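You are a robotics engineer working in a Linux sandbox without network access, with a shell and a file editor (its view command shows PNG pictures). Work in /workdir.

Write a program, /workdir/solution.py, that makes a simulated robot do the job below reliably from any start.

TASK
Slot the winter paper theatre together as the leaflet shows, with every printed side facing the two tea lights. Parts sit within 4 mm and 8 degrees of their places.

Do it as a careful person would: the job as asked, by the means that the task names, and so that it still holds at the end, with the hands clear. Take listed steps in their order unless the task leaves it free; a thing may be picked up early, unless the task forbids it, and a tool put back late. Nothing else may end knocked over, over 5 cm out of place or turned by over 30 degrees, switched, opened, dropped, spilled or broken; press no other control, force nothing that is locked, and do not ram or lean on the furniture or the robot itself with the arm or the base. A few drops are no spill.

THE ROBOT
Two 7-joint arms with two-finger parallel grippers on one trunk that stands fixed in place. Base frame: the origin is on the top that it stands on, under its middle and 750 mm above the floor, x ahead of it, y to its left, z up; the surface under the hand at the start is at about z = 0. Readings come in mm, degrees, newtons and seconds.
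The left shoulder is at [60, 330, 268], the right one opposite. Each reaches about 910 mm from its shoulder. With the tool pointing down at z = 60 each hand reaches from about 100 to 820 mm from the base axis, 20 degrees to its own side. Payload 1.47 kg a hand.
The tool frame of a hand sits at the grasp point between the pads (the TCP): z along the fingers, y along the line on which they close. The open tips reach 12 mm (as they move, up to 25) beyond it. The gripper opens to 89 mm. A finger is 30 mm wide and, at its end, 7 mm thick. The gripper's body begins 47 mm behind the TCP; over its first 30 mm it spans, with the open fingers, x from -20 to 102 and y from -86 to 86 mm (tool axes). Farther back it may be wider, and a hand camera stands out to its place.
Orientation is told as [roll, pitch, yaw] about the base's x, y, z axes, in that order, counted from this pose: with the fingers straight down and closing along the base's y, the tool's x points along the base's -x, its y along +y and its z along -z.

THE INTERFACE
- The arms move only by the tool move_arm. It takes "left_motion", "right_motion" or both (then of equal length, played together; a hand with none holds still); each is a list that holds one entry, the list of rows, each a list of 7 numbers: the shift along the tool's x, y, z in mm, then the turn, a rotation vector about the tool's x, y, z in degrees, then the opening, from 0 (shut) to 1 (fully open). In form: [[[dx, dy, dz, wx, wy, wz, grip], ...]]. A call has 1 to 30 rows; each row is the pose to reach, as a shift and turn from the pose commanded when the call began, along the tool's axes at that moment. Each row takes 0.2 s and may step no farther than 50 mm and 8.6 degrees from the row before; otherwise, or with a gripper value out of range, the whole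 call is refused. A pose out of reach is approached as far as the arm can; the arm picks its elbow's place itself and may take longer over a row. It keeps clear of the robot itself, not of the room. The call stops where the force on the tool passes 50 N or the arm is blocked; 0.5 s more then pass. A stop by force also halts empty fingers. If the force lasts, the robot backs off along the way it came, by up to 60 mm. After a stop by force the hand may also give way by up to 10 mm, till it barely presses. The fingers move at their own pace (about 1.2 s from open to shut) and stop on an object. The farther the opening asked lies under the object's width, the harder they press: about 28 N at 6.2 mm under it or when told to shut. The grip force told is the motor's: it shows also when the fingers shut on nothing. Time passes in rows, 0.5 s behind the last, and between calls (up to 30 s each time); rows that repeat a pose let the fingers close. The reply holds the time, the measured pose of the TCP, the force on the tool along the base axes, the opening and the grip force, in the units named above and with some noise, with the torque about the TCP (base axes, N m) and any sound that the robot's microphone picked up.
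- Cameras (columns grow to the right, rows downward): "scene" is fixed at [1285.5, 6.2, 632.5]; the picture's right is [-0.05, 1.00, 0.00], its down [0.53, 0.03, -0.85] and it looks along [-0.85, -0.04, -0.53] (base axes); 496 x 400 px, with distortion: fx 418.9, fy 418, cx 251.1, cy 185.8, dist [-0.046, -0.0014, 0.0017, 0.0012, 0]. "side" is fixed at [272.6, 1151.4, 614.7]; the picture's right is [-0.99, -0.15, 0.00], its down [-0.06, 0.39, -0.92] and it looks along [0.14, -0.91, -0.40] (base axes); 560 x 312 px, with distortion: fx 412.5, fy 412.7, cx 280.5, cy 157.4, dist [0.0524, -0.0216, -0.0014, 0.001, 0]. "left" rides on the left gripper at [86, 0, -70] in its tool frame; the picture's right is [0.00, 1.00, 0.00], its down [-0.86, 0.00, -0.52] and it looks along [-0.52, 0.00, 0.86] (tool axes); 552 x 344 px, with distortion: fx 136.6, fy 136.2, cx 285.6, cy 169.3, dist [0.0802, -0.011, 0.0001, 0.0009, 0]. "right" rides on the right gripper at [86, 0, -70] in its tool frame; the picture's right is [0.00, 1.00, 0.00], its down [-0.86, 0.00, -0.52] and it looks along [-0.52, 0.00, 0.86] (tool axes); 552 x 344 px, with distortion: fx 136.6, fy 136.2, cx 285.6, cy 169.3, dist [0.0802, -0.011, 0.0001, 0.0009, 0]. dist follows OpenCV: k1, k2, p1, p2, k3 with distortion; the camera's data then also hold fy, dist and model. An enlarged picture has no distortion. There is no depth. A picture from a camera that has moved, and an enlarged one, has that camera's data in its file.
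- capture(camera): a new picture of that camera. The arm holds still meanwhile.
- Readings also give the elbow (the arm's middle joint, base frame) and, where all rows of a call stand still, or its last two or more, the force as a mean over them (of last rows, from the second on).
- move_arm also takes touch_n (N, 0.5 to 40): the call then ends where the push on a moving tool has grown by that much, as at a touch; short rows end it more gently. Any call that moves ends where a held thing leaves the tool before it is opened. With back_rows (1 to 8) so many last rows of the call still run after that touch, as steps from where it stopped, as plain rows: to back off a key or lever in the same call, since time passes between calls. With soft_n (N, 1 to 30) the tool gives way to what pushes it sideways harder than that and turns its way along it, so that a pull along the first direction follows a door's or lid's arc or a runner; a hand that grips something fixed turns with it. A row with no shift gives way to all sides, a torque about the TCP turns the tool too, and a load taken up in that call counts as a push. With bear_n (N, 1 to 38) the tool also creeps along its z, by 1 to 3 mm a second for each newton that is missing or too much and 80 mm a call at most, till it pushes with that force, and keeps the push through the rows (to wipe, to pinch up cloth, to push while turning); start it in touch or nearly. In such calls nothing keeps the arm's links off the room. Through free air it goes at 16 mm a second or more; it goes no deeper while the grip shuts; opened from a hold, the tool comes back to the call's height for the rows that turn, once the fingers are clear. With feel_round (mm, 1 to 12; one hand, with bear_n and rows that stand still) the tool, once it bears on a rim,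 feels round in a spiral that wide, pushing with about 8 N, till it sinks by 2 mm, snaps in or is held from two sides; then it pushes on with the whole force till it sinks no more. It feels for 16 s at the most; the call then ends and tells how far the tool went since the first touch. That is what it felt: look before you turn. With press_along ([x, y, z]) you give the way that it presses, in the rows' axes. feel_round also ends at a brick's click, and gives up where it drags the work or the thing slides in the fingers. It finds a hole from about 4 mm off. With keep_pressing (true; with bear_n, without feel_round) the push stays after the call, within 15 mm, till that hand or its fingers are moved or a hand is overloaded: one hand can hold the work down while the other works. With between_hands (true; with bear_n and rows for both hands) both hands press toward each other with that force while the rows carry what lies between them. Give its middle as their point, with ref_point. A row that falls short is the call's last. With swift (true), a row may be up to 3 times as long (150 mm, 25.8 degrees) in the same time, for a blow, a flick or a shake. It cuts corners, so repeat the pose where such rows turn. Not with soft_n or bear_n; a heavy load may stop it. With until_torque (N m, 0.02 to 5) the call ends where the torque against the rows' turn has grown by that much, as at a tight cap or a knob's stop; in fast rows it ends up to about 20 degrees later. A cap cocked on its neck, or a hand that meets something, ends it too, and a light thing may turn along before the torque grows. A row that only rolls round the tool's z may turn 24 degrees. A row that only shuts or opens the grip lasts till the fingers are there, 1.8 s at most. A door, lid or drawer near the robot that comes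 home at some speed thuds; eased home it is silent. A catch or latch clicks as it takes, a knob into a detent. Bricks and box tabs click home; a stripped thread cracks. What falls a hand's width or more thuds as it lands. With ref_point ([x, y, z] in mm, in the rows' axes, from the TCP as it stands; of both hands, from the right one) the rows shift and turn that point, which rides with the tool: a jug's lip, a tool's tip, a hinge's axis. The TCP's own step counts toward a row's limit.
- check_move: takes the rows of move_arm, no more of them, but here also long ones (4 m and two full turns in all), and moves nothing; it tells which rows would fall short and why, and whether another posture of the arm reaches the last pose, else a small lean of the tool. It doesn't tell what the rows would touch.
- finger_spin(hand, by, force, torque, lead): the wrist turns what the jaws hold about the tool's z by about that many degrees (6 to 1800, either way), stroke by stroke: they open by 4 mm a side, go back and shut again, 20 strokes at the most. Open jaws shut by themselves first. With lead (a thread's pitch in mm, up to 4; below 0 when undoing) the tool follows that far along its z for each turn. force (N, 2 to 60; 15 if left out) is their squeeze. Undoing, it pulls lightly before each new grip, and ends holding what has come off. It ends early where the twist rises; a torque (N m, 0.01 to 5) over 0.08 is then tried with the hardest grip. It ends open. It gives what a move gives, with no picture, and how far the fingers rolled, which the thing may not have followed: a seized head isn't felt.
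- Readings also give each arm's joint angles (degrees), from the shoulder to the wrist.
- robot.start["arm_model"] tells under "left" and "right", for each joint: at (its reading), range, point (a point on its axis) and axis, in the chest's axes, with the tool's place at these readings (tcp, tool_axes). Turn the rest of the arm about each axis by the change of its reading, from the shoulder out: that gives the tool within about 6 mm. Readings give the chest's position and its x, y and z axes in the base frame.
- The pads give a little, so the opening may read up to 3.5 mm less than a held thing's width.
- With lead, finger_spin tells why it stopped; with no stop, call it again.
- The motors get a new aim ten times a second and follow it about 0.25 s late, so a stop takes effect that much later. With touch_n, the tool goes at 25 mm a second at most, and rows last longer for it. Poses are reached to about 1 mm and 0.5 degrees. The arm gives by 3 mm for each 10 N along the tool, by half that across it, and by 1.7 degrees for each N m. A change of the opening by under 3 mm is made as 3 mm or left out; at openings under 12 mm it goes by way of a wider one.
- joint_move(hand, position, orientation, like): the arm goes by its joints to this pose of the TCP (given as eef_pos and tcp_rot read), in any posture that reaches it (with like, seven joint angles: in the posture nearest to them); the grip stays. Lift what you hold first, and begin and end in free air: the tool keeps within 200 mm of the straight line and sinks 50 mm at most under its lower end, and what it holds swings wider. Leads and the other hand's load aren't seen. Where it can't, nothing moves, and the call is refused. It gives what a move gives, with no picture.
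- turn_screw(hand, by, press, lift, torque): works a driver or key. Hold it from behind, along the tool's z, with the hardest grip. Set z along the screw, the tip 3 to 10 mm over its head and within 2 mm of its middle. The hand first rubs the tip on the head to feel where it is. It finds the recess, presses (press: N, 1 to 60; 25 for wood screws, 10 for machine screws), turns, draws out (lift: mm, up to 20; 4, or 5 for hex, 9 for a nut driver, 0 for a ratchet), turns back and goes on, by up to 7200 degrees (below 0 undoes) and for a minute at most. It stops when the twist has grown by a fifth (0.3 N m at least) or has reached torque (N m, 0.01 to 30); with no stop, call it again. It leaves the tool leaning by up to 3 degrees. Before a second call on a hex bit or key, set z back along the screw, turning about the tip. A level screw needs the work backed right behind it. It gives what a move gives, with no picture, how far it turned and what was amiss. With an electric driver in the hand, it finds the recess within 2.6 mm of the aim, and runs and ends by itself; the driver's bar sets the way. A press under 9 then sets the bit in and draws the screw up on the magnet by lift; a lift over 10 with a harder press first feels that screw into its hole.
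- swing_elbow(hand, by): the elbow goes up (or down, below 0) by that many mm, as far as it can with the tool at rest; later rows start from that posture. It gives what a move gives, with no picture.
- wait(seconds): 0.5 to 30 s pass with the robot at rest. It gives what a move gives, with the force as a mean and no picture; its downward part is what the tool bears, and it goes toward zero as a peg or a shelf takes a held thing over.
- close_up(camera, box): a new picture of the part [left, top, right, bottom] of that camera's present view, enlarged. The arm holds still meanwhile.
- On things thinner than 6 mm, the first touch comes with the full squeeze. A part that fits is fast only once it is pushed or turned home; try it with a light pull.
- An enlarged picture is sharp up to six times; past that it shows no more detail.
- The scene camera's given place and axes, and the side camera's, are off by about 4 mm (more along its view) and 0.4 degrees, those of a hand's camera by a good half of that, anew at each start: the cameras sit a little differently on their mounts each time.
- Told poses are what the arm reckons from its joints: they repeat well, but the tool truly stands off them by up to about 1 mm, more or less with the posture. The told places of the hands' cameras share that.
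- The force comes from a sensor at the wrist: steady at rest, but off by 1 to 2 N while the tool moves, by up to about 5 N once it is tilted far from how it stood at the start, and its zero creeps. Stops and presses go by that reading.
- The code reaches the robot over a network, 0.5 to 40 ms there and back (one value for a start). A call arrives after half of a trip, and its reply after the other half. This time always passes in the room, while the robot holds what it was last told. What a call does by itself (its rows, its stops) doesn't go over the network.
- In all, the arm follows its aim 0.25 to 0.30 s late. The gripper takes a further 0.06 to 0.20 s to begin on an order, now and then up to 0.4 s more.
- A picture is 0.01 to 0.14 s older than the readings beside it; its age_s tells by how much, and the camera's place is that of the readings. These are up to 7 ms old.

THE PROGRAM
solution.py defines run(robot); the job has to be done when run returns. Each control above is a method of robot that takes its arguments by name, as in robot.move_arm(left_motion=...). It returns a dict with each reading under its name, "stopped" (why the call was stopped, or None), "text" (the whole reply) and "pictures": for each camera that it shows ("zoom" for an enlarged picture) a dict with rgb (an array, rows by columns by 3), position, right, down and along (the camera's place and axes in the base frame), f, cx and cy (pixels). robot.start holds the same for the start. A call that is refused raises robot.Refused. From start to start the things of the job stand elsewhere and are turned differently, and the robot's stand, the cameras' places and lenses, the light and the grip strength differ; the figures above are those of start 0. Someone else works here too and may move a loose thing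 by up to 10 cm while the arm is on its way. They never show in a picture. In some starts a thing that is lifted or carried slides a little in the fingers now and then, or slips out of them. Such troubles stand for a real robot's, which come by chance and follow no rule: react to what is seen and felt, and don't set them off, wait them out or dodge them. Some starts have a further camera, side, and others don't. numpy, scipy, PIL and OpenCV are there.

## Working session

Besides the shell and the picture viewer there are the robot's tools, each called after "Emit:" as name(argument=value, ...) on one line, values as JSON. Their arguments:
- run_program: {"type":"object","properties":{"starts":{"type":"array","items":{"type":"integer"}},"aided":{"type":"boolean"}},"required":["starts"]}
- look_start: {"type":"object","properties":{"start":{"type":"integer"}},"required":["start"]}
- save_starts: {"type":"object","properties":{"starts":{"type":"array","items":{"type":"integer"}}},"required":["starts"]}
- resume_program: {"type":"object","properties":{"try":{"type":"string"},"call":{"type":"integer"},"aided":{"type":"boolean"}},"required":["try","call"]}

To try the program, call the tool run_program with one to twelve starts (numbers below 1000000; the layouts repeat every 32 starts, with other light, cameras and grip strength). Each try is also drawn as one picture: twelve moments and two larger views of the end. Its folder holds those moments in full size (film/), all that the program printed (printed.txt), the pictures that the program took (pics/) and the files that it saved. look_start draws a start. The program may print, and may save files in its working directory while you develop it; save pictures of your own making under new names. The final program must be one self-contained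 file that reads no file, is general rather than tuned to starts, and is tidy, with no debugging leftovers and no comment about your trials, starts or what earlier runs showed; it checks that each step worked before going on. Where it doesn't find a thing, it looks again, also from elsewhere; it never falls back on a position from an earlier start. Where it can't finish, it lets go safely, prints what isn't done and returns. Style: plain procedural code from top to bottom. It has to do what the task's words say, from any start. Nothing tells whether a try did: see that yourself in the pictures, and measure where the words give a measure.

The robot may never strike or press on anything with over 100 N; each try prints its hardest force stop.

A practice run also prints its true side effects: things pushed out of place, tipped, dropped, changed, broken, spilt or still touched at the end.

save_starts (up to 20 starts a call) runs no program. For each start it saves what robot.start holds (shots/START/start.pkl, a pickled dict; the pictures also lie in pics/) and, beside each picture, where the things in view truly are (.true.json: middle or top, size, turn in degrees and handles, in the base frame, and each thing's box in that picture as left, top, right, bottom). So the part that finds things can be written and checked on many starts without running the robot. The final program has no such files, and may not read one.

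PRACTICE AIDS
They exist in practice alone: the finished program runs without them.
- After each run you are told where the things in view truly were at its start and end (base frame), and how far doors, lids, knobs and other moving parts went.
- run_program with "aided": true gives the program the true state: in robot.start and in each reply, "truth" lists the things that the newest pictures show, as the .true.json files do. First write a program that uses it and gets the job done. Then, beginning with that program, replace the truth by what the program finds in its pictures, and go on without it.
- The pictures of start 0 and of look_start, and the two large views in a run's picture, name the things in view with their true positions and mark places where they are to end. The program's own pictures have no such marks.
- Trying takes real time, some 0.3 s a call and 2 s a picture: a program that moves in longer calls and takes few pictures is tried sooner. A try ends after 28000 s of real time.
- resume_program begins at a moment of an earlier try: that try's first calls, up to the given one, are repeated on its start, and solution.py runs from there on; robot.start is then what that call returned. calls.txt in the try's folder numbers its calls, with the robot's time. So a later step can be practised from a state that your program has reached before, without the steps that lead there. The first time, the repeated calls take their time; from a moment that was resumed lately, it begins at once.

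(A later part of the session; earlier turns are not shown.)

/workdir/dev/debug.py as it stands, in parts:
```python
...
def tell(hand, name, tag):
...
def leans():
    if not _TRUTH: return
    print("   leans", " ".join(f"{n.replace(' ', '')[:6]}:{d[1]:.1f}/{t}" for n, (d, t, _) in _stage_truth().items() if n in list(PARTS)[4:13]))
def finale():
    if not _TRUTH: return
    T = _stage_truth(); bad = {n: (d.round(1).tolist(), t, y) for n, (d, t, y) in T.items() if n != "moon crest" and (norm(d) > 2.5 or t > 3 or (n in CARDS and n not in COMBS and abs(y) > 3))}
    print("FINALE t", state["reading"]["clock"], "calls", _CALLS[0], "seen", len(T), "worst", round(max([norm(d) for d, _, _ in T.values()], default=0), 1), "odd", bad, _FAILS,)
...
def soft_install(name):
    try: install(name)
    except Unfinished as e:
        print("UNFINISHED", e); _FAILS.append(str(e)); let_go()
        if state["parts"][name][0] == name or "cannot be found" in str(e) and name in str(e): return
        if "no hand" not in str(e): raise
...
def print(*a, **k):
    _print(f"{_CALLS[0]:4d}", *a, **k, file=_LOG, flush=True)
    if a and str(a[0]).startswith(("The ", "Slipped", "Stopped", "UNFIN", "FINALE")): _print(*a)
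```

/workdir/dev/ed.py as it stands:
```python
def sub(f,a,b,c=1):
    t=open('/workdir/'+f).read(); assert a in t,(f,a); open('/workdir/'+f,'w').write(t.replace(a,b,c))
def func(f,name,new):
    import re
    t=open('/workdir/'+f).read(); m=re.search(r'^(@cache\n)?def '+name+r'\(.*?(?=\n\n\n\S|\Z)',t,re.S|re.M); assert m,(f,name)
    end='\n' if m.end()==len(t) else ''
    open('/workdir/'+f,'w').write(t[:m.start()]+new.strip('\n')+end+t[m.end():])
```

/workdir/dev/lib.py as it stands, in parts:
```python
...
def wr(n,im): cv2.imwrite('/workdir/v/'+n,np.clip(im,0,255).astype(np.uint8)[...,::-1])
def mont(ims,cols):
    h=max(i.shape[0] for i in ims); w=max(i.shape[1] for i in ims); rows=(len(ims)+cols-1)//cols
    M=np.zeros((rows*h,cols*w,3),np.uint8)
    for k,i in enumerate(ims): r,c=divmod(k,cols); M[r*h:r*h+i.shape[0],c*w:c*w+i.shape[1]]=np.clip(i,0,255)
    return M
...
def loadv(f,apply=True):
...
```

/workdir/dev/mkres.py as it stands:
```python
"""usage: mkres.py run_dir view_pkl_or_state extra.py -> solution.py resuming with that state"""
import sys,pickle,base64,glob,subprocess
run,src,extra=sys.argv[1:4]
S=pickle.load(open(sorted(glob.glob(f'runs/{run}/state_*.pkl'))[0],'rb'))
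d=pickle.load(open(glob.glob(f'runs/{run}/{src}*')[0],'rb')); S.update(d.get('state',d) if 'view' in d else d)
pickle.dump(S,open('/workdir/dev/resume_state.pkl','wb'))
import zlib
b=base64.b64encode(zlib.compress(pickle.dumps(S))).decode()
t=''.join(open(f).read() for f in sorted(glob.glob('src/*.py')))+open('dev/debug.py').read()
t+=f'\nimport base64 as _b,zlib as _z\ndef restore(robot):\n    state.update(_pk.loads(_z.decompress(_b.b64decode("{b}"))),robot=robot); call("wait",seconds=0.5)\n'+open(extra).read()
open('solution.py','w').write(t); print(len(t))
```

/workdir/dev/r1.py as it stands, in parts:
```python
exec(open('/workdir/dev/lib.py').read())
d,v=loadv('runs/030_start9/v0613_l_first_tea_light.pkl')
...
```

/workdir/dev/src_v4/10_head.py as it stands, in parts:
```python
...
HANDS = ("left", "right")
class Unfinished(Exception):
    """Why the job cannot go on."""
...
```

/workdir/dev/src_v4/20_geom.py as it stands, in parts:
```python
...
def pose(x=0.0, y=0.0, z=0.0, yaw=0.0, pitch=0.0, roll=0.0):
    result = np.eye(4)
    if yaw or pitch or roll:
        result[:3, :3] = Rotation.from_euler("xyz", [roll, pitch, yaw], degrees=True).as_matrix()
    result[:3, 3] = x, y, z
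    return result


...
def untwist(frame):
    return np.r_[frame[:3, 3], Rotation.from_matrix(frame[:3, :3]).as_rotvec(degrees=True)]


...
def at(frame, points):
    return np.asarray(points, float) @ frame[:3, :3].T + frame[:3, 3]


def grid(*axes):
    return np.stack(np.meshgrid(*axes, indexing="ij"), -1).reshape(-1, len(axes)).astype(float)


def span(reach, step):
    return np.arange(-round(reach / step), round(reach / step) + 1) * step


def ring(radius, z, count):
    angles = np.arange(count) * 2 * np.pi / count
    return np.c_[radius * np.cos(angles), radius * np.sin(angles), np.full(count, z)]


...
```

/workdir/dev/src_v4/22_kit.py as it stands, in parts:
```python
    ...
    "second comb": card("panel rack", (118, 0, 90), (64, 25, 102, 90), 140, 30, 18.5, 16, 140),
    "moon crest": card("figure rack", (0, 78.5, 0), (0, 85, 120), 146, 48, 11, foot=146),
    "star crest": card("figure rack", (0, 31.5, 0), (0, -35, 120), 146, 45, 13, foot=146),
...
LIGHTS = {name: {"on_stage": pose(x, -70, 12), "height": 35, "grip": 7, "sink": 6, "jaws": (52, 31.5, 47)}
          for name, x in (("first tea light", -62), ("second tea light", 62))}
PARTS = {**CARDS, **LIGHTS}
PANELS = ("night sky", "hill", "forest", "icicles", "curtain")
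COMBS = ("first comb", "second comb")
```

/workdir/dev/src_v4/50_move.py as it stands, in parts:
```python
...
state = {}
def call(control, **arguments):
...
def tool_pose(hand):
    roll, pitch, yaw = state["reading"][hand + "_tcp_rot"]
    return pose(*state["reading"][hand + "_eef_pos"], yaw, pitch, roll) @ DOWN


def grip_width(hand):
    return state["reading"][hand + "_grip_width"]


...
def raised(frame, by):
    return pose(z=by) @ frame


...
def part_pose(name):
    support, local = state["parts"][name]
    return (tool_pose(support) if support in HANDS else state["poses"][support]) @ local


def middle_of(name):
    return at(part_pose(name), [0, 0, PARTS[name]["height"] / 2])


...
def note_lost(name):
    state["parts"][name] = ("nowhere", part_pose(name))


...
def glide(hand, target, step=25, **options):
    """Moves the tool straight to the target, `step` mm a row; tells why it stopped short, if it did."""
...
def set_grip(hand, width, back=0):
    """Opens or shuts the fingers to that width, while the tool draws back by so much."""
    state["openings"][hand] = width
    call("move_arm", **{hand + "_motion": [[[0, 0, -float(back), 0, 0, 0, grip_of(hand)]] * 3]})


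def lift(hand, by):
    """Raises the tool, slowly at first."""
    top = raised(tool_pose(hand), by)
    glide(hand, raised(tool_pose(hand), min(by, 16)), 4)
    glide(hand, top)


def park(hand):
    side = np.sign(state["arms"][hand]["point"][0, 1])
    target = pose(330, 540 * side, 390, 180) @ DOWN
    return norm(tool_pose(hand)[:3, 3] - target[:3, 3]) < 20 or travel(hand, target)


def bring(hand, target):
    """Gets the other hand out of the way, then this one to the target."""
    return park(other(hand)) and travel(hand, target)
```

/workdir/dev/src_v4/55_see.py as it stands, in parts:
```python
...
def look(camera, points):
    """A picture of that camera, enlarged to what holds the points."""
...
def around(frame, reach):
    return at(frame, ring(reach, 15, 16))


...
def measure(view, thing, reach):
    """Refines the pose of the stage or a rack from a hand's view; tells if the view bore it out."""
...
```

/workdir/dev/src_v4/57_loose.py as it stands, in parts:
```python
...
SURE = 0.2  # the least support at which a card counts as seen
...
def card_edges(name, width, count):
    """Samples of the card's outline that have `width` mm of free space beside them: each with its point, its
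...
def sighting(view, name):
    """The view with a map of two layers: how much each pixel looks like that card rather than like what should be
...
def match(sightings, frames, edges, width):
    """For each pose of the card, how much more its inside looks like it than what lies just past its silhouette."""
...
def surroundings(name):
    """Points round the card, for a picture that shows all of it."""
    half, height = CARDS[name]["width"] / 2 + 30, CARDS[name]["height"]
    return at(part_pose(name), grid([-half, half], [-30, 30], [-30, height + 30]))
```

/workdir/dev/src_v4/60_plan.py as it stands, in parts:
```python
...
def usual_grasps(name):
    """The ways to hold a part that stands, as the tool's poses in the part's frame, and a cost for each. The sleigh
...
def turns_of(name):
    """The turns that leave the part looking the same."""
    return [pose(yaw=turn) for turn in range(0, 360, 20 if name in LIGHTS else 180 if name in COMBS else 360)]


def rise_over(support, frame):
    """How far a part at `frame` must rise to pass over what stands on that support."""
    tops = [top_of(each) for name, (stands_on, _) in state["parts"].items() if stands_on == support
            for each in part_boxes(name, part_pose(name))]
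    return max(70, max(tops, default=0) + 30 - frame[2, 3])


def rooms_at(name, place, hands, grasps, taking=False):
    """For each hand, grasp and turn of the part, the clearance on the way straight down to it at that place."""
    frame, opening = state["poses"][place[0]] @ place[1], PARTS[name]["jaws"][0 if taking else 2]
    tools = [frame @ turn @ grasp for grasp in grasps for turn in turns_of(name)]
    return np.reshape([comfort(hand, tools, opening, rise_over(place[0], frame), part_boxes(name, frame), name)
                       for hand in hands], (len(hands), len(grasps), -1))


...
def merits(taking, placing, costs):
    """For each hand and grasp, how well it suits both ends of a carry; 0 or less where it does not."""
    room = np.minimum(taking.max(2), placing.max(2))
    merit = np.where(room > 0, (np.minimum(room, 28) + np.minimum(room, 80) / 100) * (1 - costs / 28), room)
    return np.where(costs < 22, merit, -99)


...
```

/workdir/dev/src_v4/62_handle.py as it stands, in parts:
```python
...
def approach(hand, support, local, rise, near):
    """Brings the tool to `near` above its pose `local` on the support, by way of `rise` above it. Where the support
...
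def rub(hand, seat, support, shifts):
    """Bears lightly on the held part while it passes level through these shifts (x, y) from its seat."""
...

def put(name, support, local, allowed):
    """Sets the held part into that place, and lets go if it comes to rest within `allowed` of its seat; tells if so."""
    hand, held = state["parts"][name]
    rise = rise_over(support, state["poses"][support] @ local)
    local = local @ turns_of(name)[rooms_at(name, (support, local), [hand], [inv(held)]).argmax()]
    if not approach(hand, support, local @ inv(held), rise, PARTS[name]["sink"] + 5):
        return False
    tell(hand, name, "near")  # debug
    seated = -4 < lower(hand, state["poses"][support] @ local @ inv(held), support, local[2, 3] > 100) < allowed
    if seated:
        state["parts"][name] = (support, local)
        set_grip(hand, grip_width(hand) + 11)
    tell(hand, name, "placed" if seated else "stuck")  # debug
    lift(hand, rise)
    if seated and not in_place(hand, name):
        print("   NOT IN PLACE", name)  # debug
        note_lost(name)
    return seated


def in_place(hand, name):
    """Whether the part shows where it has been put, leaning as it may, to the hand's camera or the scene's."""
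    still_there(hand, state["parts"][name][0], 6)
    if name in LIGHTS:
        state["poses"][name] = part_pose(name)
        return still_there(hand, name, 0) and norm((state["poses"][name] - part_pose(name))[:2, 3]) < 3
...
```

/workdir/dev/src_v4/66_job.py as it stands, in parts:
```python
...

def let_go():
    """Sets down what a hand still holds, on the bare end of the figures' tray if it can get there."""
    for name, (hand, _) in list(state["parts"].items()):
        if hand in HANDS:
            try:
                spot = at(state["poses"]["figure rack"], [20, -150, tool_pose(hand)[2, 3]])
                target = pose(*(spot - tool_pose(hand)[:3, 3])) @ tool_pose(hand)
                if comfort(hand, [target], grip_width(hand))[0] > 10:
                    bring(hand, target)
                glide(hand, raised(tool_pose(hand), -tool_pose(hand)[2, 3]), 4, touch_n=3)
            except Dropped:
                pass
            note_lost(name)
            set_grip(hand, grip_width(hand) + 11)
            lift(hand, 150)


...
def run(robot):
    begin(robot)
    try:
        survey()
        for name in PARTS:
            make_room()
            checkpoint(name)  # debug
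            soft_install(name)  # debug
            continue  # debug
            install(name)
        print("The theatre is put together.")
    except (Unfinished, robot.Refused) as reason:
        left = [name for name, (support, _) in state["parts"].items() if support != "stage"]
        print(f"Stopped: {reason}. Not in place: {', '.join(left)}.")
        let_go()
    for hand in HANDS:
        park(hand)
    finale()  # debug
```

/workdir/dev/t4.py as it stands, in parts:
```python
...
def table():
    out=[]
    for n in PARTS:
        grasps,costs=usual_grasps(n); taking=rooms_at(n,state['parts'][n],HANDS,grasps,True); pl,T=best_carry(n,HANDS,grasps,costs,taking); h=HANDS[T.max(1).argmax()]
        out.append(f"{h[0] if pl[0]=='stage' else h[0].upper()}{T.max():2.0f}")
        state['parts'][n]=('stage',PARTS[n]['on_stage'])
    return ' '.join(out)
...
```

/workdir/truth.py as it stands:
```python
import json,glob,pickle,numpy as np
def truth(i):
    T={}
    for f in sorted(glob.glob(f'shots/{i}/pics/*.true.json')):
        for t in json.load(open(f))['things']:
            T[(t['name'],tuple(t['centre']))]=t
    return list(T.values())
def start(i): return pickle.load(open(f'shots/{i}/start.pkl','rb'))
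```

```bash
cd /workdir && cat > /tmp/e.py <<'E'
exec(open('/workdir/dev/ed.py').read())
func('src/62_handle.py','lower','''
def lower(hand, support, local, back, on_top):
    """Lowers the held part, `back` mm behind where the tool's pose `local` would seat it; how far short of its seat it
    stays. Where it catches, the hand rubs it round in small loops. A part that goes on top is swayed first, which tips
    the panels in the play of their slots till the notches meet, and ends in the middle."""
    def short():
        return (tool_pose(hand) - seat)[2, 3]

    seat, centre, sways = state["poses"][support] @ local, [(0, 0)], [[(0, -PLAY - 0.5)], [(0, PLAY + 0.5)]] * 2
    loops = [np.r_[ring(radius, 0, 8)[[*range(8), 0], :2], centre] for radius in (1.5, 3)]
    if glide(hand, state["poses"][support] @ pose(0, back, -5) @ local, 1, touch_n=3.5) and short() > 1.5:
        rub(hand, seat, support, [(0, back)])
        print("   bore", round(short(), 1))  # debug
    for shifts in sways + loops + sways if on_top else loops:
        if short() > 3:
            rub(hand, seat, support, shifts)
            print("   swayed", round(short(), 1))  # debug
    if on_top and norm((tool_pose(hand) - seat)[:2, 3]) > 2.5:
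        rub(hand, seat, support, centre)
    print("   lowered", untwist(inv(seat) @ tool_pose(hand)).round(1), "short", round(short(), 1), state["reading"][hand + "_wrist_force"])  # debug
    return short()
''')
func('src/62_handle.py','put','''
def put(name, support, local, allowed):
    """Sets the held part into that place, and lets go if it comes to rest within `allowed` of its seat; tells if so.
    A finger tips each panel to the back of its slot's play, so that the first comb meets them all alike."""
    hand, held = state["parts"][name]
    rise = rise_over(support, state["poses"][support] @ local)
    local = local @ turns_of(name)[rooms_at(name, (support, local), [hand], [inv(held)]).argmax()]
    back = PLAY if support == "stage" and name == COMBS[0] else 0
    if not approach(hand, support, pose(0, back) @ local @ inv(held), rise, PARTS[name]["sink"] + 5):
        return False
    tell(hand, name, "near")  # debug
    seated = -4 < lower(hand, support, local @ inv(held), back, local[2, 3] > 100) < allowed
    if seated:
        state["parts"][name] = (support, local)
        set_grip(hand, grip_width(hand) + 11)
        if support == "stage" and name in PANELS:
            glide(hand, pose(*state["poses"]["stage"][:3, 1] * (PLAY + 4.5)) @ tool_pose(hand), 1)
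    tell(hand, name, "placed" if seated else "stuck")  # debug
    lift(hand, rise)
    leans()  # debug
    if seated and not in_place(hand, name):
        print("   NOT IN PLACE", name)  # debug
        note_lost(name)
    return seated
''')
sub('src/22_kit.py','''COMBS = ("first comb", "second comb")
''','''COMBS = ("first comb", "second comb")
PLAY = 5  # how far a panel's top can lean either way in its slot
''')
sub('src/66_job.py','''def let_go():''','''def straighten():
    """Looks whether the theatre leans in the play of its slots. If so, the jaws shut on the star crest and centre it."""
    name, shifts = "star crest", span(7, 0.25)
    grasps, costs = usual_grasps(name)
    for _ in range(5):
        rooms = rooms_at(name, state["parts"][name], HANDS, grasps, True)
        hand, grasp = best_of(merits(rooms, rooms, costs), grasps)
        set_grip(hand, 22)
        if approach(hand, "stage", state["parts"][name][1] @ grasp, 80, 60):
            seen = sighting(look(hand, surroundings(name)), name)
            frames = np.array([part_pose(name) @ pose(0, shift) for shift in shifts])
            scores = match([seen], frames, card_edges(name, 1.5, 150), 1.5)
            print("   lean", shifts[scores.argmax()], scores.max().round(2)); leans()  # debug
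            if scores.max() > SURE and abs(shifts[scores.argmax()]) < 2:
                lift(hand, 20)
                return
            if not glide(hand, part_pose(name) @ grasp, 3, touch_n=3):
                set_grip(hand, 0)
                set_grip(hand, 14)
            lift(hand, 80)
    raise Unfinished("the theatre does not stand upright")


def let_go():''')
sub('src/66_job.py','''        print("The theatre is put''','''        straighten()
        print("The theatre is put''')
sub('src/66_job.py','''{', '.join(left)}''','''{', '.join(left) or 'none of the parts'}''')
sub('src/66_job.py','''        hand, grasp = best_of(merits(rooms, rooms, costs), grasps)
''','''        table = merits(rooms, rooms, costs)
        hand, grasp = HANDS[table.max(1).argmax()], grasps[table.max(0).argmax()]
''')
E
python /tmp/e.py && sed -i 's/Not in place: {/Not yet in place: {/' src/66_job.py && grep -n "Stopped" src/66_job.py && cat > dev/x_lean.py <<'E'
def run(robot):
    restore(robot)
    for name in list(PARTS)[list(PARTS).index(START):]:
        soft_install(name)
    straighten()
    name = "star crest"
    for way in (-1, 1, -1):
        grasps, costs = usual_grasps(name); rooms = rooms_at(name, state["parts"][name], HANDS, grasps, True); table = merits(rooms, rooms, costs)
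        hand, grasp = HANDS[table.max(1).argmax()], grasps[table.max(0).argmax()]
        set_grip(hand, 14); approach(hand, "stage", state["parts"][name][1] @ grasp, 80, 40); glide(hand, part_pose(name) @ grasp, 3, touch_n=3)
        glide(hand, pose(*state["poses"]["stage"][:3, 1] * way * 11) @ tool_pose(hand), 1); lift(hand, 80); print("PUSHED", way); leans()
        straighten()
    for hand in HANDS: park(hand)
    finale()
E
grep == runs/036_start3/log.txt | tail -4; cat > /tmp/x.py <<'E'
START="second tea light"
E
cat dev/x_lean.py >> /tmp/x.py; python dev/mkres.py 036_start3 state_second_tea_light /tmp/x.py
```

```text
127:        print(f"Stopped: {reason}. Not yet in place: {', '.join(left) or 'none of the parts'}.")
 458 == star crest call 458 t 842.6
 484 == sleigh call 484 t 881.9
 546 == first tea light call 546 t 977.6
 579 == second tea light call 579 t 1035.9
121870
```

Emit:
resume_program(try="036_start3", call=579, aided=true)

```text
start 3: the program ran to its end; ended at 1227 s after 144 calls; force stops 0; side effects: none; picture: runs/037_start3/film.png
truly, at the start (base frame, mm): theatre stage middle [495.0, 4.0, 9.0], turned -96.0 degrees; curtain panel middle [540.0, -392.0, 61.0], turned 80.0 degrees; icicle panel middle [621.0, -406.0, 61.0], turned 80.0 degrees; forest panel middle [502.0, -385.0, 61.0], turned 80.0 degrees; hill panel middle [581.0, -399.0, 61.0], turned 80.0 degrees; night sky panel middle [463.0, -378.0, 61.0], turned 80.0 degrees; card cottage middle [515.0, 245.0, 37.0], turned 98.0 degrees; card deer middle [505.0, 313.0, 34.0], turned 98.0 degrees; card fox middle [563.0, 291.0, 29.0], turned 98.0 degrees; card snowman middle [554.0, 352.0, 34.0], turned 98.0 degrees; card sleigh middle [573.0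, 225.0, 23.0], turned 98.0 degrees; notched comb middle [562.0, -277.0, 20.0], turned 170.0 degrees; battery tea light middle [475.0, 406.0, 23.0], turned -108.0 degrees; notched comb middle [568.0, -240.0, 20.0], turned 170.0 degrees; battery tea light middle [626.0, 269.0, 23.0], turned 155.0 degrees; star crest middle [455.0, 272.0, 28.0], turned 98.0 degrees
truly, at the end (base frame, mm): theatre stage middle [524.0, -18.0, 9.0], turned -96.0 degrees; curtain panel middle [489.0, -14.0, 62.0], turned -96.0 degrees; icicle panel middle [519.0, -17.0, 62.0], turned -96.0 degrees; forest panel middle [549.0, -21.0, 62.0], turned -96.0 degrees; hill panel middle [579.0, -24.0, 62.0], turned -96.0 degrees; night sky panel middle [609.0, -27.0, 62.0], turned -96.0 degrees; card cottage middle [591.0, -47.0, 38.0], turned -96.0 degrees; card deer middle [566.0, -4.0, 35.0], turned -96.0 degrees; card fox middle [531.0, -49.0, 30.0], turned -96.0 degrees; card snowman middle [509.0, 24.0, 35.0], turned -96.0 degrees; card sleigh middle [455.0, -12.0, 24.0], turned -96.0 degrees; notched comb middle [542.0, -84.0, 117.0], turned 174.0 degrees; battery tea light middle [460.0, 51.0, 30.0], turned 116.0 degrees; notched comb middle [556.0, 43.0, 117.0], turned 174.0 degrees; battery tea light middle [448.0, -72.0, 30.0], turned -101.0 degrees; star crest middle [489.0, -14.0, 143.0], turned -96.0 degrees
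FINALE t 1227.1 calls 144 seen 15 worst 1.0 odd {} []
```

```bash
cd /workdir && grep -v measure runs/037_start3/log.txt | cut -c1-190 | tail -32
```

```text
   1 second tea light left merit 26 grasp [ -0. -12.  35.  16. -16.  89.]
  10    gripped [ 0.2 -0.4  0.5 -0.3  0.2  0.1] 35.2 10.5
  13    [ lifted [-0.6  1.4 -0.6] yaw -46 tilt 0 ] w 35.2 call 13
  13    deliver second tea light left stage [ 62. -70.] [[20.]]
  24    [ near [ 0.8  0.5 -0.2] yaw -46 tilt 1 ] w 35.2 call 24
  25    lowered [ 0.1  0.  -1.1 -0.5  0.2 -0. ] short 1.0 [-0.6, -0.9, 1.1]
  27    [ placed [0.2 0.4 0.7] yaw -45 tilt 0 ] w 45.6 call 27
  30    leans nights:0.5/0 hill:0.3/0 forest:0.2/0 icicle:-0.1/0 curtai:0.8/0 firstc:0.6/0 second:0.6/0 starcr:-0.2/0
  40    lean 0.5 0.47
  41    leans nights:0.5/0 hill:0.3/0 forest:0.2/0 icicle:-0.1/0 curtai:0.8/0 firstc:0.5/0 second:0.7/0 starcr:-0.2/0
  54 PUSHED -1
  55    leans nights:-1.5/2 hill:-1.7/2 forest:-1.9/2 icicle:-2.1/2 curtai:-2.2/2 firstc:-3.6/0 second:-3.2/0 starcr:-3.2/0
  63    lean -2.75 0.57
  64    leans nights:-1.5/2 hill:-1.7/2 forest:-1.9/2 icicle:-2.1/2 curtai:-2.2/2 firstc:-3.5/0 second:-3.3/0 starcr:-3.2/0
  77    lean 0.25 0.53
  78    leans nights:0.5/0 hill:0.3/0 forest:0.2/0 icicle:-0.1/0 curtai:-0.2/0 firstc:0.5/0 second:-0.2/0 starcr:-0.2/0
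  91 PUSHED 1
  92    leans nights:0.5/0 hill:0.3/0 forest:0.2/0 icicle:-0.1/0 curtai:-0.2/0 firstc:0.5/0 second:-0.3/0 starcr:3.9/15
 100    lean 0.25 0.27
 101    leans nights:0.5/0 hill:0.3/0 forest:0.2/0 icicle:-0.1/0 curtai:-0.2/0 firstc:0.5/0 second:-0.3/0 starcr:3.9/15
 114 PUSHED -1
 115    leans nights:-2.5/2 hill:-1.7/2 forest:-1.9/2 icicle:-2.1/3 curtai:-2.2/3 firstc:-4.5/0 second:-4.3/0 starcr:-4.2/0
 123    lean -3.75 0.56
 124    leans nights:-2.5/2 hill:-1.7/2 forest:-1.9/2 icicle:-2.1/3 curtai:-2.2/3 firstc:-4.6/0 second:-4.2/0 starcr:-4.2/0
 137    lean 0.5 0.5
 138    leans nights:0.5/0 hill:0.3/0 forest:0.2/0 icicle:-0.1/0 curtai:-0.2/0 firstc:0.5/0 second:-0.2/0 starcr:-0.2/0
 144 FINALE t 1227.1 calls 144 seen 15 worst 1.0 odd {} []
```

```bash
cd /workdir && cat > dev/n1.py <<'E'
exec(open('/workdir/dev/lib.py').read())
def lean_in(view, name):
    leans = grid(span(7, 0.5), span(18, 2))
    frames = np.array([part_pose(name) @ pose(0, y, 20, roll=roll) @ pose(z=-20) for y, roll in leans])
    s = match([sighting(view, name)], frames, card_edges(name, 1.5, 150), 1.5)
    return leans[s.argmax()], round(float(s.max()),2), round(float(s[(np.abs(leans)<[2,6]).all(1)].max()),2), round(float(s[(np.abs(leans)>[3,7]).any(1)].max()),2)
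ims=[]
for run in sorted(glob.glob('/workdir/runs/03[067]_*')):
    out=[]; done=set()
    for f in sorted(glob.glob(run+'/v*_m_stage.pkl')):
        d=pickle.load(open(f,'rb'))
        name=[n for n in ('star crest','moon crest') if d['state']['parts'][n][0]=='stage'][:1]
        if not name: continue
        name=name[0]
        if '037' not in run and name in done: continue
        done.add(name)
        if '037' in run: state.update(pickle.load(open('/workdir/dev/resume_state.pkl','rb')),_run=run)
        d,v=loadv(f)
        if abs(at(inv(part_pose(name)),v['pose'][:3,3])[1])>20: continue
        p=print; print=lambda *a,**k:None
        ok=measure(v,'stage',6); print=p
        out.append(f"{f[-16:-12]} {name[:4]} "+' '.join(map(str,lean_in(v,name))))
        if name[0]=='m': ims.append(v['rgb'])
    print(run[-11:],' | '.join(out))
wr('a.png',mont(ims[:4],2))
E
python dev/n1.py
```

```text
/030_start1 
/030_start2 
/030_start4 
/030_start5 
/030_start6 
/030_start9 
036_start12 0559 moon [0. 0.] 0.55 0.55 0.34 | 0585 star [-0.5  0. ] 0.64 0.64 0.3
036_start13 0650 moon [0. 0.] 0.53 0.53 0.28 | 0703 star [1. 0.] 0.65 0.65 0.31
036_start16 0504 moon [0. 0.] 0.54 0.54 0.34 | 0536 star [0. 0.] 0.62 0.62 0.29
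036_start18 0561 moon [-0.5  2. ] 0.44 0.44 0.29 | 0587 star [-0.5  0. ] 0.65 0.65 0.36
036_start19 0599 moon [0. 0.] 0.52 0.52 0.32 | 0625 star [0.5 0. ] 0.65 0.65 0.32
/036_start3 0457 moon [0.5 0. ] 0.61 0.61 0.38 | 0483 star [0. 0.] 0.58 0.58 0.28
036_start33 0470 moon [0. 0.] 0.58 0.58 0.35 | 0499 star [0. 0.] 0.61 0.61 0.27
036_start36 0561 moon [0. 0.] 0.51 0.51 0.31 | 0608 star [0. 0.] 0.65 0.65 0.31
036_start37 0503 moon [0. 0.] 0.59 0.59 0.33 | 0529 star [0. 0.] 0.6 0.6 0.29
/036_start7 0486 moon [ 0. -2.] 0.62 0.62 0.45 | 0650 star [3.5 0. ] 0.61 0.26 0.61
/037_start3 0036 star [0.5 0. ] 0.59 0.59 0.31 | 0038 star [0.5 0. ] 0.6 0.6 0.34 | 0047 star [0.5 0. ] 0.59 0.59 0.31 | 0049 star [0.5 0. ] 0.59 0.59 0.31 | 0059 star [-2.5 -2. ] 0.62 0.48 0.49 | 0061 star [-2.5 -2. ] 0.62 0.48 0.51 | 0073 star [0.5 0. ] 0.58 0.58 0.28 | 0075 star [0.5 0. ] 0.59 0.59 0.27 | 0084 star [0.5 0. ] 0.59 0.59 0.29 | 0086 star [0.5 0. ] 0.59 0.59 0.31 | 0096 star [  4. -16.] 0.56 0.34 0.56 | 0098 star [  4. -16.] 0.55 0.29 0.55 | 0107 star [  4. -16.] 0.56 0.33 0.56 | 0109 star [  4. -16.] 0.51 0.28 0.51 | 0119 star [-4.  0.] 0.63 0.13 0.63 | 0121 star [-4.  0.] 0.61 0.13 0.61 | 0133 star [0.5 0. ] 0.58 0.58 0.29 | 0135 star [0.5 0. ] 0.59 0.59 0.32
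```

```bash
cd /workdir && cat > /tmp/e.py <<'E'
exec(open('/workdir/dev/ed.py').read())
func('src/66_job.py','straighten','''
def straighten(name):
    """Looks whether a crest leans, in its notches or with the whole theatre. If so, the jaws shut on it and centre it."""
    leans, (grasps, costs) = grid(span(7, 0.5), span(18, 2)), usual_grasps(name)
    for _ in range(5):
        rooms = rooms_at(name, state["parts"][name], HANDS, grasps, True)
        table = merits(rooms, rooms, costs)
        hand, grasp = HANDS[table.max(1).argmax()], grasps[table.max(0).argmax()]
        set_grip(hand, 20)
        if approach(hand, "stage", state["parts"][name][1] @ grasp, 80, 70):
            frames = np.array([part_pose(name) @ pose(0, y, 20, roll=roll) @ pose(z=-20) for y, roll in leans])
            scores = match([sighting(look(hand, surroundings(name)), name)], frames, card_edges(name, 1.5, 150), 1.5)
            print("   lean", name, leans[scores.argmax()], scores.max().round(2)); globals()["leans"]()  # debug
            if scores.max() > SURE and (np.abs(leans[scores.argmax()]) < (2, 5)).all():
                return
            set_grip(hand, 40)
            if not glide(hand, part_pose(name) @ grasp, 3, touch_n=3):
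                set_grip(hand, 0)
                set_grip(hand, 14)
            lift(hand, 80)
    raise Unfinished(f"the {name} does not stand upright")
''')
sub('src/66_job.py','''        straighten()
''','''        for name in CRESTS:
            straighten(name)
''')
sub('src/22_kit.py','''PLAY = 5''','''CRESTS = ("moon crest", "star crest")
PLAY = 5''')
E
python /tmp/e.py; cat > /tmp/x.py <<'E'
def run(robot):
    restore(robot)
    soft_install("second tea light")
    for name, way in (("star crest", 1), ("moon crest", -1), ("moon crest", 1), ("star crest", 1)):
        grasps, costs = usual_grasps(name); rooms = rooms_at(name, state["parts"][name], HANDS, grasps, True); table = merits(rooms, rooms, costs)
        hand, grasp = HANDS[table.max(1).argmax()], grasps[table.max(0).argmax()]
        set_grip(hand, 14); approach(hand, "stage", state["parts"][name][1] @ grasp, 80, 40); glide(hand, raised(part_pose(name) @ grasp, 5), 3, touch_n=3)
        glide(hand, pose(*state["poses"]["stage"][:3, 1] * way * 11) @ tool_pose(hand), 1); lift(hand, 80); print("PUSHED", name, way); leans()
        for each in CRESTS: straighten(each)
    for hand in HANDS: park(hand)
    finale()
E
python dev/mkres.py 036_start3 state_second_tea_light /tmp/x.py
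```

```text
121980
```

Emit:
resume_program(try="036_start3", call=579, aided=true)

```text
start 3: the program ran to its end; ended at 1389 s after 242 calls; force stops 0; side effects: none; picture: runs/038_start3/film.png
truly, at the start (base frame, mm): theatre stage middle [495.0, 4.0, 9.0], turned -96.0 degrees; curtain panel middle [540.0, -392.0, 61.0], turned 80.0 degrees; icicle panel middle [621.0, -406.0, 61.0], turned 80.0 degrees; forest panel middle [502.0, -385.0, 61.0], turned 80.0 degrees; hill panel middle [581.0, -399.0, 61.0], turned 80.0 degrees; night sky panel middle [463.0, -378.0, 61.0], turned 80.0 degrees; card cottage middle [515.0, 245.0, 37.0], turned 98.0 degrees; card deer middle [505.0, 313.0, 34.0], turned 98.0 degrees; card fox middle [563.0, 291.0, 29.0], turned 98.0 degrees; card snowman middle [554.0, 352.0, 34.0], turned 98.0 degrees; card sleigh middle [573.0, 225.0, 23.0], turned 98.0 degrees; notched comb middle [562.0, -277.0, 20.0], turned 170.0 degrees; battery tea light middle [475.0, 406.0, 23.0], turned -108.0 degrees; notched comb middle [568.0, -240.0, 20.0], turned 170.0 degrees; battery tea light middle [626.0, 269.0, 23.0], turned 155.0 degrees; star crest middle [455.0, 272.0, 28.0], turned 98.0 degrees
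truly, at the end (base frame, mm): theatre stage middle [528.0, -16.0, 9.0], turned -97.0 degrees; curtain panel middle [493.0, -11.0, 62.0], turned -97.0 degrees; icicle panel middle [523.0, -15.0, 62.0], turned -97.0 degrees; forest panel middle [552.0, -18.0, 62.0], turned -96.0 degrees; hill panel middle [582.0, -22.0, 62.0], turned -96.0 degrees; night sky panel middle [612.0, -25.0, 62.0], turned -96.0 degrees; card cottage middle [595.0, -45.0, 38.0], turned -97.0 degrees; card deer middle [569.0, -2.0, 35.0], turned -97.0 degrees; card fox middle [534.0, -46.0, 30.0], turned -96.0 degrees; card snowman middle [513.0, 27.0, 35.0], turned -97.0 degrees; card sleigh middle [458.0, -8.0, 24.0], turned -96.0 degrees; notched comb middle [545.0, -82.0, 117.0], turned 173.0 degrees; battery tea light middle [465.0, 54.0, 30.0], turned 115.0 degrees; notched comb middle [560.0, 46.0, 117.0], turned 174.0 degrees; battery tea light middle [451.0, -69.0, 30.0], turned -101.0 degrees; star crest middle [493.0, -11.0, 143.0], turned -97.0 degrees
FINALE t 1389.2 calls 242 seen 15 worst 1.6 odd {} []
```

```bash
cd /workdir && grep -v measure runs/038_start3/log.txt | cut -c1-190 | tail -n +7 | sed -E 's/nights.*firstc/firstc/' | uniq -f1
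```

```text
  27    swayed 1.4
  27    lowered [-1.7  0.5 -0.9 -0.  -0.1  0.2] short 1.4 [-0.2, 1.2, 3.9]
  29    [ placed [-0.4  4.3  0.6] yaw -45 tilt 0 ] w 45.6 call 29
  32    leans firstc:0.5/0 second:-0.5/0 starcr:-0.3/0
  45 PUSHED star crest 1
  46    leans firstc:-0.1/0 second:0.1/0 starcr:3.7/15
  57    lean moon crest [0.5 0. ] 0.62
  58    leans firstc:-0.0/0 second:0.0/0 starcr:3.7/15
  69    lean star crest [  4. -14.] 0.56
  70    leans firstc:-0.1/0 second:0.2/0 starcr:3.7/15
  84    lean star crest [1. 0.] 0.54
  85    leans firstc:-0.2/0 second:0.2/0 starcr:-0.3/0
  99 PUSHED moon crest -1
 100    leans firstc:0.0/0 second:-1.0/0 starcr:-0.3/0
 108    lean moon crest [-4. 16.] 0.56
 109    leans firstc:-0.0/0 second:-1.0/0 starcr:-0.3/0
 123    lean moon crest [-0.5  2. ] 0.62
 124    leans firstc:-0.0/0 second:-0.8/0 starcr:-0.3/0
 135    lean star crest [0.5 0. ] 0.55
 136    leans firstc:-0.1/0 second:-0.7/0 starcr:-0.3/0
 150 PUSHED moon crest 1
 151    leans firstc:-0.0/0 second:-0.8/0 starcr:-0.3/0
 159    lean moon crest [  4. -14.] 0.48
 160    leans firstc:-0.0/0 second:-0.8/0 starcr:-0.3/0
 174    lean moon crest [0. 0.] 0.63
 175    leans firstc:-1.0/0 second:0.2/0 starcr:-0.3/0
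 186    lean star crest [0.5 0. ] 0.51
 187    leans firstc:-1.1/0 second:0.3/0 starcr:-0.3/0
 198 PUSHED star crest 1
 199    leans firstc:-0.1/0 second:0.3/0 starcr:3.7/15
 210    lean moon crest [0. 0.] 0.62
 211    leans firstc:-0.0/0 second:0.1/0 starcr:3.7/15
 222    lean star crest [  3. -14.] 0.55
 223    leans firstc:-0.2/0 second:0.3/0 starcr:3.7/15
 237    lean star crest [0.5 0. ] 0.53
 238    leans firstc:-0.1/0 second:-0.7/0 starcr:-0.3/0
 242 FINALE t 1389.2 calls 242 seen 15 worst 1.6 odd {} []
```

```bash
cd /workdir && cat > dev/x_light.py <<'E'
_deliver = deliver; _LEFT = [0]; _RNG = np.random.default_rng(SEED)
def deliver(name, tried):
    if _LEFT[0] > 0:
        _LEFT[0] -= 1; hand, held = state["parts"][name]; rng = _RNG
        goal = state["poses"]["stage"] @ PARTS[name]["on_stage"]; t = rng.uniform(0, 0.5) * (rng.random() < 0.7); now = tool_pose(hand)
        bring(hand, pose(*((goal - part_pose(name))[:2, 3] * t + rng.normal(0, 12, 2)), rng.uniform(0, 90) * (t > 0)) @ now)
        print("INJECT", name, part_pose(name)[:3, 3].round()); w = state["openings"][hand]; c = middle_of(name)
        glide(hand, tool_pose(hand) @ pose(pitch=rng.normal(0, 8), roll=rng.normal(0, 4)))
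        set_grip(hand, grip_width(hand) + 8)
        try: set_grip(hand, w); call("wait", seconds=0.5)
        except Dropped:
            _call.__globals__["state"]["parts"][name] = ("nowhere", part_pose(name)); _pp = state["parts"][name]
            call("wait", seconds=1); look("scene", around(pose(*c[:2]), 200))
            print("   LANDED", [(t["centre"], t["tilt"]) for t in _TRUTH["last"] if "light" in t["name"]])
            raise
    _deliver(name, tried)
def run(robot):
    restore(robot)
    for name in LIGHTS:
        _LEFT[0] = 4
        soft_install(name)
    for hand in HANDS: park(hand)
    finale()
E
(echo SEED=1; cat dev/x_light.py) > /tmp/x.py; python dev/mkres.py 036_start3 state_first_tea_light /tmp/x.py
```

```text
122285
```

Emit:
resume_program(try="036_start3", call=546, aided=true)

```text
start 3: the program ran to its end; ended at 2638 s after 1011 calls; force stops 0; side effects: none; picture: runs/039_start3/film.png
truly, at the start (base frame, mm): theatre stage middle [495.0, 4.0, 9.0], turned -96.0 degrees; curtain panel middle [540.0, -392.0, 61.0], turned 80.0 degrees; icicle panel middle [621.0, -406.0, 61.0], turned 80.0 degrees; forest panel middle [502.0, -385.0, 61.0], turned 80.0 degrees; hill panel middle [581.0, -399.0, 61.0], turned 80.0 degrees; night sky panel middle [463.0, -378.0, 61.0], turned 80.0 degrees; card cottage middle [515.0, 245.0, 37.0], turned 98.0 degrees; card deer middle [505.0, 313.0, 34.0], turned 98.0 degrees; card fox middle [563.0, 291.0, 29.0], turned 98.0 degrees; card snowman middle [554.0, 352.0, 34.0], turned 98.0 degrees; card sleigh middle [573.0, 225.0, 23.0], turned 98.0 degrees; notched comb middle [562.0, -277.0, 20.0], turned 170.0 degrees; battery tea light middle [475.0, 406.0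, 23.0], turned -108.0 degrees; notched comb middle [568.0, -240.0, 20.0], turned 170.0 degrees; battery tea light middle [626.0, 269.0, 23.0], turned 155.0 degrees; star crest middle [455.0, 272.0, 28.0], turned 98.0 degrees
truly, at the end (base frame, mm): theatre stage middle [424.0, -82.0, 9.0], turned -74.0 degrees; curtain panel middle [388.0, -93.0, 62.0], turned -74.0 degrees; icicle panel middle [417.0, -85.0, 62.0], turned -74.0 degrees; forest panel middle [445.0, -76.0, 62.0], turned -74.0 degrees; hill panel middle [474.0, -68.0, 62.0], turned -74.0 degrees; night sky panel middle [503.0, -59.0, 62.0], turned -74.0 degrees; card cottage middle [497.0, -83.0, 38.0], turned -74.0 degrees; card deer middle [457.0, -53.0, 35.0], turned -74.0 degrees; card fox middle [442.0, -107.0, 30.0], turned -74.0 degrees; card snowman middle [393.0, -49.0, 35.0], turned -74.0 degrees; card sleigh middle [357.0, -103.0, 24.0], turned -74.0 degrees; notched comb middle [461.0, -138.0, 117.0], turned -164.0 degrees; battery tea light middle [482.0, 286.0, 26.0], turned 16.0 degrees; notched comb middle [425.0, -15.0, 117.0], turned -164.0 degrees; battery tea light middle [639.0, 242.0, 18.0], turned -83.0 degrees; star crest middle [385.0, -93.0, 143.0], turned -74.0 degrees
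Slipped out of the fingers: the first tea light.
Slipped out of the fingers: the first tea light.
UNFINISHED the first tea light does not go into its place
Slipped out of the fingers: the second tea light.
UNFINISHED the second tea light cannot be found
FINALE t 2638.4 calls 1011 seen 13 worst 31.8 odd {'cottage': ([-28.2, 2.7, 0.0], 0, 0.0), 'deer': ([-14.1, -10.0, 0.0], 0, 0.0), 'fox': ([-6.2, 10.4, 0.0], 0, 0.0), 'snowman': ([10.2, -14.1, 0.5], 0, 0.0), 'night sky': ([-30.6, -8.6, 0.0], 3, 0.0), 'hill': ([-18.8, -6.6, 0.0], 3, 0.0), 'forest': ([-8.0, -4.7, 0.0], 3, 0.0), 'icicles': ([3.7, -1.7, 0.0], 3, 0.0), 'curtain': ([14.5, 0.3, 0.0], 3, 0.0), 'first comb': ([-2.8, -30.6, 0.0], 0, -90.0), 'second comb': ([-11.9, 17.3, 0.0], 0, -90.0), 'star crest': ([14.8, -2.7, 0.5], 0, 0.0), 'sleigh': ([26.2, 5.4, 0.5], 0, 0.0)} ['the first tea light does not go into its place', 'the second tea light cannot be found']
```

```bash
cd /workdir && grep -v -E 'measure (stage|fig|pan)|leans|gripped' runs/039_start3/log.txt | cut -c1-170 | head -90
```

```text
   1 first tea light left merit 17 grasp [ -0. -12.  35.  16. -16.  89.]
   8    measure first tea light [ 1.02 -0.59 -0.4 ] 0.83 48
  10    measure first tea light [-0.34  0.16  0.01] 0.81 48
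  16    [ lifted [ 0.7  0.1 -0.8] yaw -168 tilt 0 ] w 35.2 call 16
  18 INJECT first tea light [480. 389.  75.]
  20 Slipped out of the fingers: the first tea light.
  24    light first tea light [486. 386.   3.] 0.71
  24 first tea light left merit 17 grasp [ -0. -12.  35.  16. -16.  89.]
  28    measure first tea light [1.11 1.5  0.01] 0.83 48
  30    measure first tea light [0.09 0.14 0.02] 0.83 48
  36    [ lifted [-0.3 -0.1 -1.2] yaw 89 tilt 0 ] w 35.5 call 36
  38 INJECT first tea light [487. 319. 125.]
  40 Slipped out of the fingers: the first tea light.
  44    light first tea light [493. 285.   3.] 0.14
  47    light first tea light [469. 278.   3.] 0.14
  50    light first tea light [494. 291.   3.] 0.18
  53    light first tea light [492. 309.   3.] 0.15
  56    light first tea light [493. 308.   3.] 0.16
  59    light first tea light [492. 308.   3.] 0.15
  62    light first tea light [493.  88.   3.] 0.4
  67    light first tea light [512.  92.   3.] 0.45
  67 first tea light right merit 28 grasp [ -0. -12.  35.  16. -16.  89.]
  74    measure first tea light [11.37 10.97  0.  ] 0.02 48
  82    light first tea light [ 480. -144.    3.] 0.48
  82 first tea light right merit 28 grasp [ -0. -12.  35.  16. -16.  89.]
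  88    measure first tea light [10.76 -0.88 -0.  ] 0.07 48
  94    light first tea light [508. 123.   3.] 0.48
  94 first tea light right merit 28 grasp [ -0. -12.  35.  16. -16.  89.]
 101    measure first tea light [ 7.29 -7.64  0.  ] 0.13 48
 109    light first tea light [ 660. -147.    3.] 0.24
 115    light first tea light [248. -52.   3.] 0.25
 118    light first tea light [ 459. -161.    3.] 0.37
 124    light first tea light [492. 308.   3.] 0.16
 127    light first tea light [476. 316.   3.] 0.14
 130    light first tea light [493. 308.   3.] 0.16
 133    light first tea light [494.  88.   3.] 0.38
 138    light first tea light [512.  91.   3.] 0.43
 138 first tea light right merit 28 grasp [ -0. -12.  35.  16. -16.  89.]
 145    measure first tea light [ 6.06 12.08  0.  ] 0.02 48
 153    light first tea light [ 480. -144.    3.] 0.45
 153 first tea light right merit 28 grasp [ -0. -12.  35.  16. -16.  89.]
 159    measure first tea light [ 4.5 -0.7 -0. ] 0.06 48
 165    light first tea light [509. 123.   3.] 0.44
 165 first tea light right merit 28 grasp [ -0. -12.  35.  16. -16.  89.]
 172    measure first tea light [ 9.41 -6.74  0.  ] 0.13 48
 180    light first tea light [ 660. -148.    3.] 0.26
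 186    light first tea light [249. -51.   3.] 0.24
 191    light first tea light [249. -54.   3.] 0.32
 194    light first tea light [492. 308.   3.] 0.16
 197    light first tea light [476. 317.   3.] 0.16
 200    light first tea light [493. 308.   3.] 0.15
 203    light first tea light [494.  88.   3.] 0.38
 208    light first tea light [512.  91.   3.] 0.43
 208 first tea light right merit 28 grasp [ -0. -12.  35.  16. -16.  89.]
 215    measure first tea light [ 9.05 -3.19 -0.  ] 0.03 48
 223    light first tea light [ 480. -143.    3.] 0.43
 223 first tea light right merit 28 grasp [ -0. -12.  35.  16. -16.  89.]
 229    measure first tea light [ 7.78 -1.91 -0.  ] 0.05 48
 235    light first tea light [509. 122.   3.] 0.47
 235 first tea light right merit 28 grasp [ -0. -12.  35.  16. -16.  89.]
 242    measure first tea light [10.14 -7.13 -0.  ] 0.13 48
 250    light first tea light [ 659. -147.    3.] 0.27
 256    light first tea light [249. -52.   3.] 0.19
 259    light first tea light [ 459. -161.    3.] 0.36
 265    light first tea light [492. 308.   3.] 0.14
 268    light first tea light [477. 317.   3.] 0.16
 271    light first tea light [486. 313.   3.] 0.15
 274    light first tea light [494.  89.   3.] 0.4
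 279    light first tea light [512.  92.   3.] 0.43
 279 first tea light right merit 28 grasp [ -0. -12.  35.  16. -16.  89.]
 286    measure first tea light [ 7.73 -1.38  0.  ] 0.04 48
 294    light first tea light [ 480. -144.    3.] 0.4
 294 first tea light right merit 28 grasp [ -0. -12.  35.  16. -16.  89.]
 300    measure first tea light [ 9.82 -1.04  0.  ] 0.07 48
 306    light first tea light [508. 122.   3.] 0.46
 306 first tea light right merit 28 grasp [ -0. -12.  35.  16. -16.  89.]
 313    measure first tea light [ 7.9  -7.72 -0.  ] 0.12 48
 321    light first tea light [ 660. -148.    3.] 0.26
 326    light first tea light [249. -53.   3.] 0.23
 331    light first tea light [249. -54.   3.] 0.31
 334    light first tea light [492. 309.   3.] 0.16
 337    light first tea light [478. 316.   3.] 0.15
 340    light first tea light [492. 308.   3.] 0.15
 343    light first tea light [494.  89.   3.] 0.4
 348    light first tea light [510.  92.   3.] 0.41
 348 first tea light right merit 28 grasp [ -0. -12.  35.  16. -16.  89.]
 355    measure first tea light [ -8.93 -12.09  -0.  ] 0.08 48
 363    light first tea light [ 480. -144.    3.] 0.41
 363 first tea light right merit 28 grasp [ -0. -12.  35.  16. -16.  89.]
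 369    measure first tea light [ 8.12 -0.84  0.  ] 0.09 48
```

```bash
cd /workdir && grep -n -E 'gripped|STOP|SOUND|LANDED|recognise|lowered|deliver|UNFIN|INJECT|measure stage' runs/039_start3/log.txt | cut -c1-190 | head -60; ls runs/039_start3/pics | head -30; python - <<'E'
import pickle,glob
last=None
for f in sorted(glob.glob('/workdir/runs/039_start3/v*.pkl')):
    T=pickle.load(open(f,'rb'))['truth'] or []
    o=[(t['name'][:9],[round(x) for x in t['centre']],t['tilt']) for t in T if 'light' in t['name'] or 'stage' in t['name']]
    for x in o:
        if last is None: last=set()
        if str(x) not in last: last.add(str(x)); print(f[-34:],x)
E
```

```text
4:  13    gripped [ 0.5 -0.2  0.3 -0.   0.1  0. ] 35.2 10.6
6:  18 INJECT first tea light [480. 389.  75.]
12:  33    gripped [-0.7  0.3  0.8 -0.  -0.1  0. ] 35.5 10.5
14:  38 INJECT first tea light [487. 319. 125.]
154: 636 UNFINISHED the first tea light does not go into its place
158: 645    gripped [-0.  -0.1  0.2  0.1 -0.1  0.1] 35.2 10.7
160: 650 INJECT second tea light [601. 215.  94.]
168: 670    STOP move_arm stopped in row 17 (left hand): the arm was blocked (upper arm on something outside); the commanded pose is now the measured one
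169: 672    STOP move_arm stopped in row 3 (left hand): the arm was blocked (upper arm on something outside); the commanded pose is now the measured one
177: 690    STOP move_arm stopped in row 17 (left hand): the arm was blocked (upper arm on something outside); the commanded pose is now the measured one
178: 691    STOP move_arm stopped in row 2 (left hand): the arm was blocked (upper arm on something outside); the commanded pose is now the measured one
179: 692    STOP move_arm stopped in row 2 (left hand): the arm was blocked (upper arm on something outside); the commanded pose is now the measured one
187: 710    STOP move_arm stopped in row 20 (left hand): the arm was blocked (upper arm on something outside); the commanded pose is now the measured one
188: 711    STOP move_arm stopped in row 2 (left hand): the arm was blocked (upper arm on something outside); the commanded pose is now the measured one
189: 712    STOP move_arm stopped in row 2 (left hand): the arm was blocked (upper arm on something outside); the commanded pose is now the measured one
197: 730    STOP move_arm stopped in row 19 (left hand): the arm was blocked (upper arm on something outside); the commanded pose is now the measured one
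198: 732    STOP move_arm stopped in row 3 (left hand): the arm was blocked (upper arm on something outside); the commanded pose is now the measured one
206: 750    STOP move_arm stopped in row 19 (left hand): the arm was blocked (upper arm on something outside); the commanded pose is now the measured one
207: 751    STOP move_arm stopped in row 2 (left hand): the arm was blocked (upper arm on something outside); the commanded pose is now the measured one
208: 752    STOP move_arm stopped in row 2 (left hand): the arm was blocked (upper arm on something outside); the commanded pose is now the measured one
216: 770    STOP move_arm stopped in row 18 (left hand): the arm was blocked (upper arm on something outside); the commanded pose is now the measured one
217: 771    STOP move_arm stopped in row 2 (left hand): the arm was blocked (upper arm on something outside); the commanded pose is now the measured one
218: 772    STOP move_arm stopped in row 2 (left hand): the arm was blocked (upper arm on something outside); the commanded pose is now the measured one
229: 800    STOP move_arm stopped in row 18 (left hand): the arm was blocked (upper arm on something outside); the commanded pose is now the measured one
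230: 802    STOP move_arm stopped in row 2 (left hand): the arm was blocked (upper arm on something outside); the commanded pose is now the measured one
273: 960    gripped [ 0.5 -0.  -0.3  0.2 -0.  -0.1] 31.7 0.0
287:1008 UNFINISHED the second tea light cannot be found
1003_zoom.json
1003_zoom.png
1008_zoom.json
1008_zoom.png
1011_zoom.json
1011_zoom.png
1014_zoom.json
1014_zoom.png
1018_zoom.json
1018_zoom.png
1021_zoom.json
1021_zoom.png
1026_zoom.json
1026_zoom.png
1033_zoom.json
1033_zoom.png
1041_zoom.json
1041_zoom.png
1047_zoom.json
1047_zoom.png
1053_zoom.json
1053_zoom.png
1060_zoom.json
1060_zoom.png
1068_zoom.json
1068_zoom.png
1075_zoom.json
1075_zoom.png
1080_zoom.json
1080_zoom.png
start3/v0008_l_first_tea_light.pkl ('theatre s', [522, -19, 9], 0)
start3/v0008_l_first_tea_light.pkl ('battery t', [476, 406, 23], 0)
start3/v0008_l_first_tea_light.pkl ('battery t', [627, 269, 23], 0)
6_first_tea_light_scene_lifted.pkl ('battery t', [476, 405, 92], 0)
start3/v0028_l_first_tea_light.pkl ('battery t', [487, 388, 23], 0)
6_first_tea_light_scene_lifted.pkl ('battery t', [488, 388, 93], 0)
start3/v0074_l_first_tea_light.pkl ('battery t', [471, 296, 26], 135)
_second_tea_light_scene_lifted.pkl ('battery t', [627, 269, 93], 0)
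tart3/v0660_l_second_tea_light.pkl ('battery t', [660, 438, 23], 92)
_second_tea_light_scene_lifted.pkl ('battery t', [660, 433, 23], 92)
tart3/v0680_l_second_tea_light.pkl ('battery t', [659, 424, 23], 92)
_second_tea_light_scene_lifted.pkl ('battery t', [660, 419, 23], 92)
tart3/v0700_l_second_tea_light.pkl ('battery t', [662, 381, 23], 92)
tart3/v0720_l_second_tea_light.pkl ('battery t', [667, 341, 23], 92)
tart3/v0760_l_second_tea_light.pkl ('battery t', [473, 291, 26], 135)
tart3/v0760_l_second_tea_light.pkl ('battery t', [674, 314, 23], 92)
tart3/v0783_l_second_tea_light.pkl ('battery t', [482, 286, 26], 135)
tart3/v0783_l_second_tea_light.pkl ('battery t', [680, 291, 23], 92)
tart3/v0835_l_second_tea_light.pkl ('battery t', [639, 242, 18], 135)
_second_tea_light_scene_lifted.pkl ('theatre s', [424, -82, 9], 0)
```

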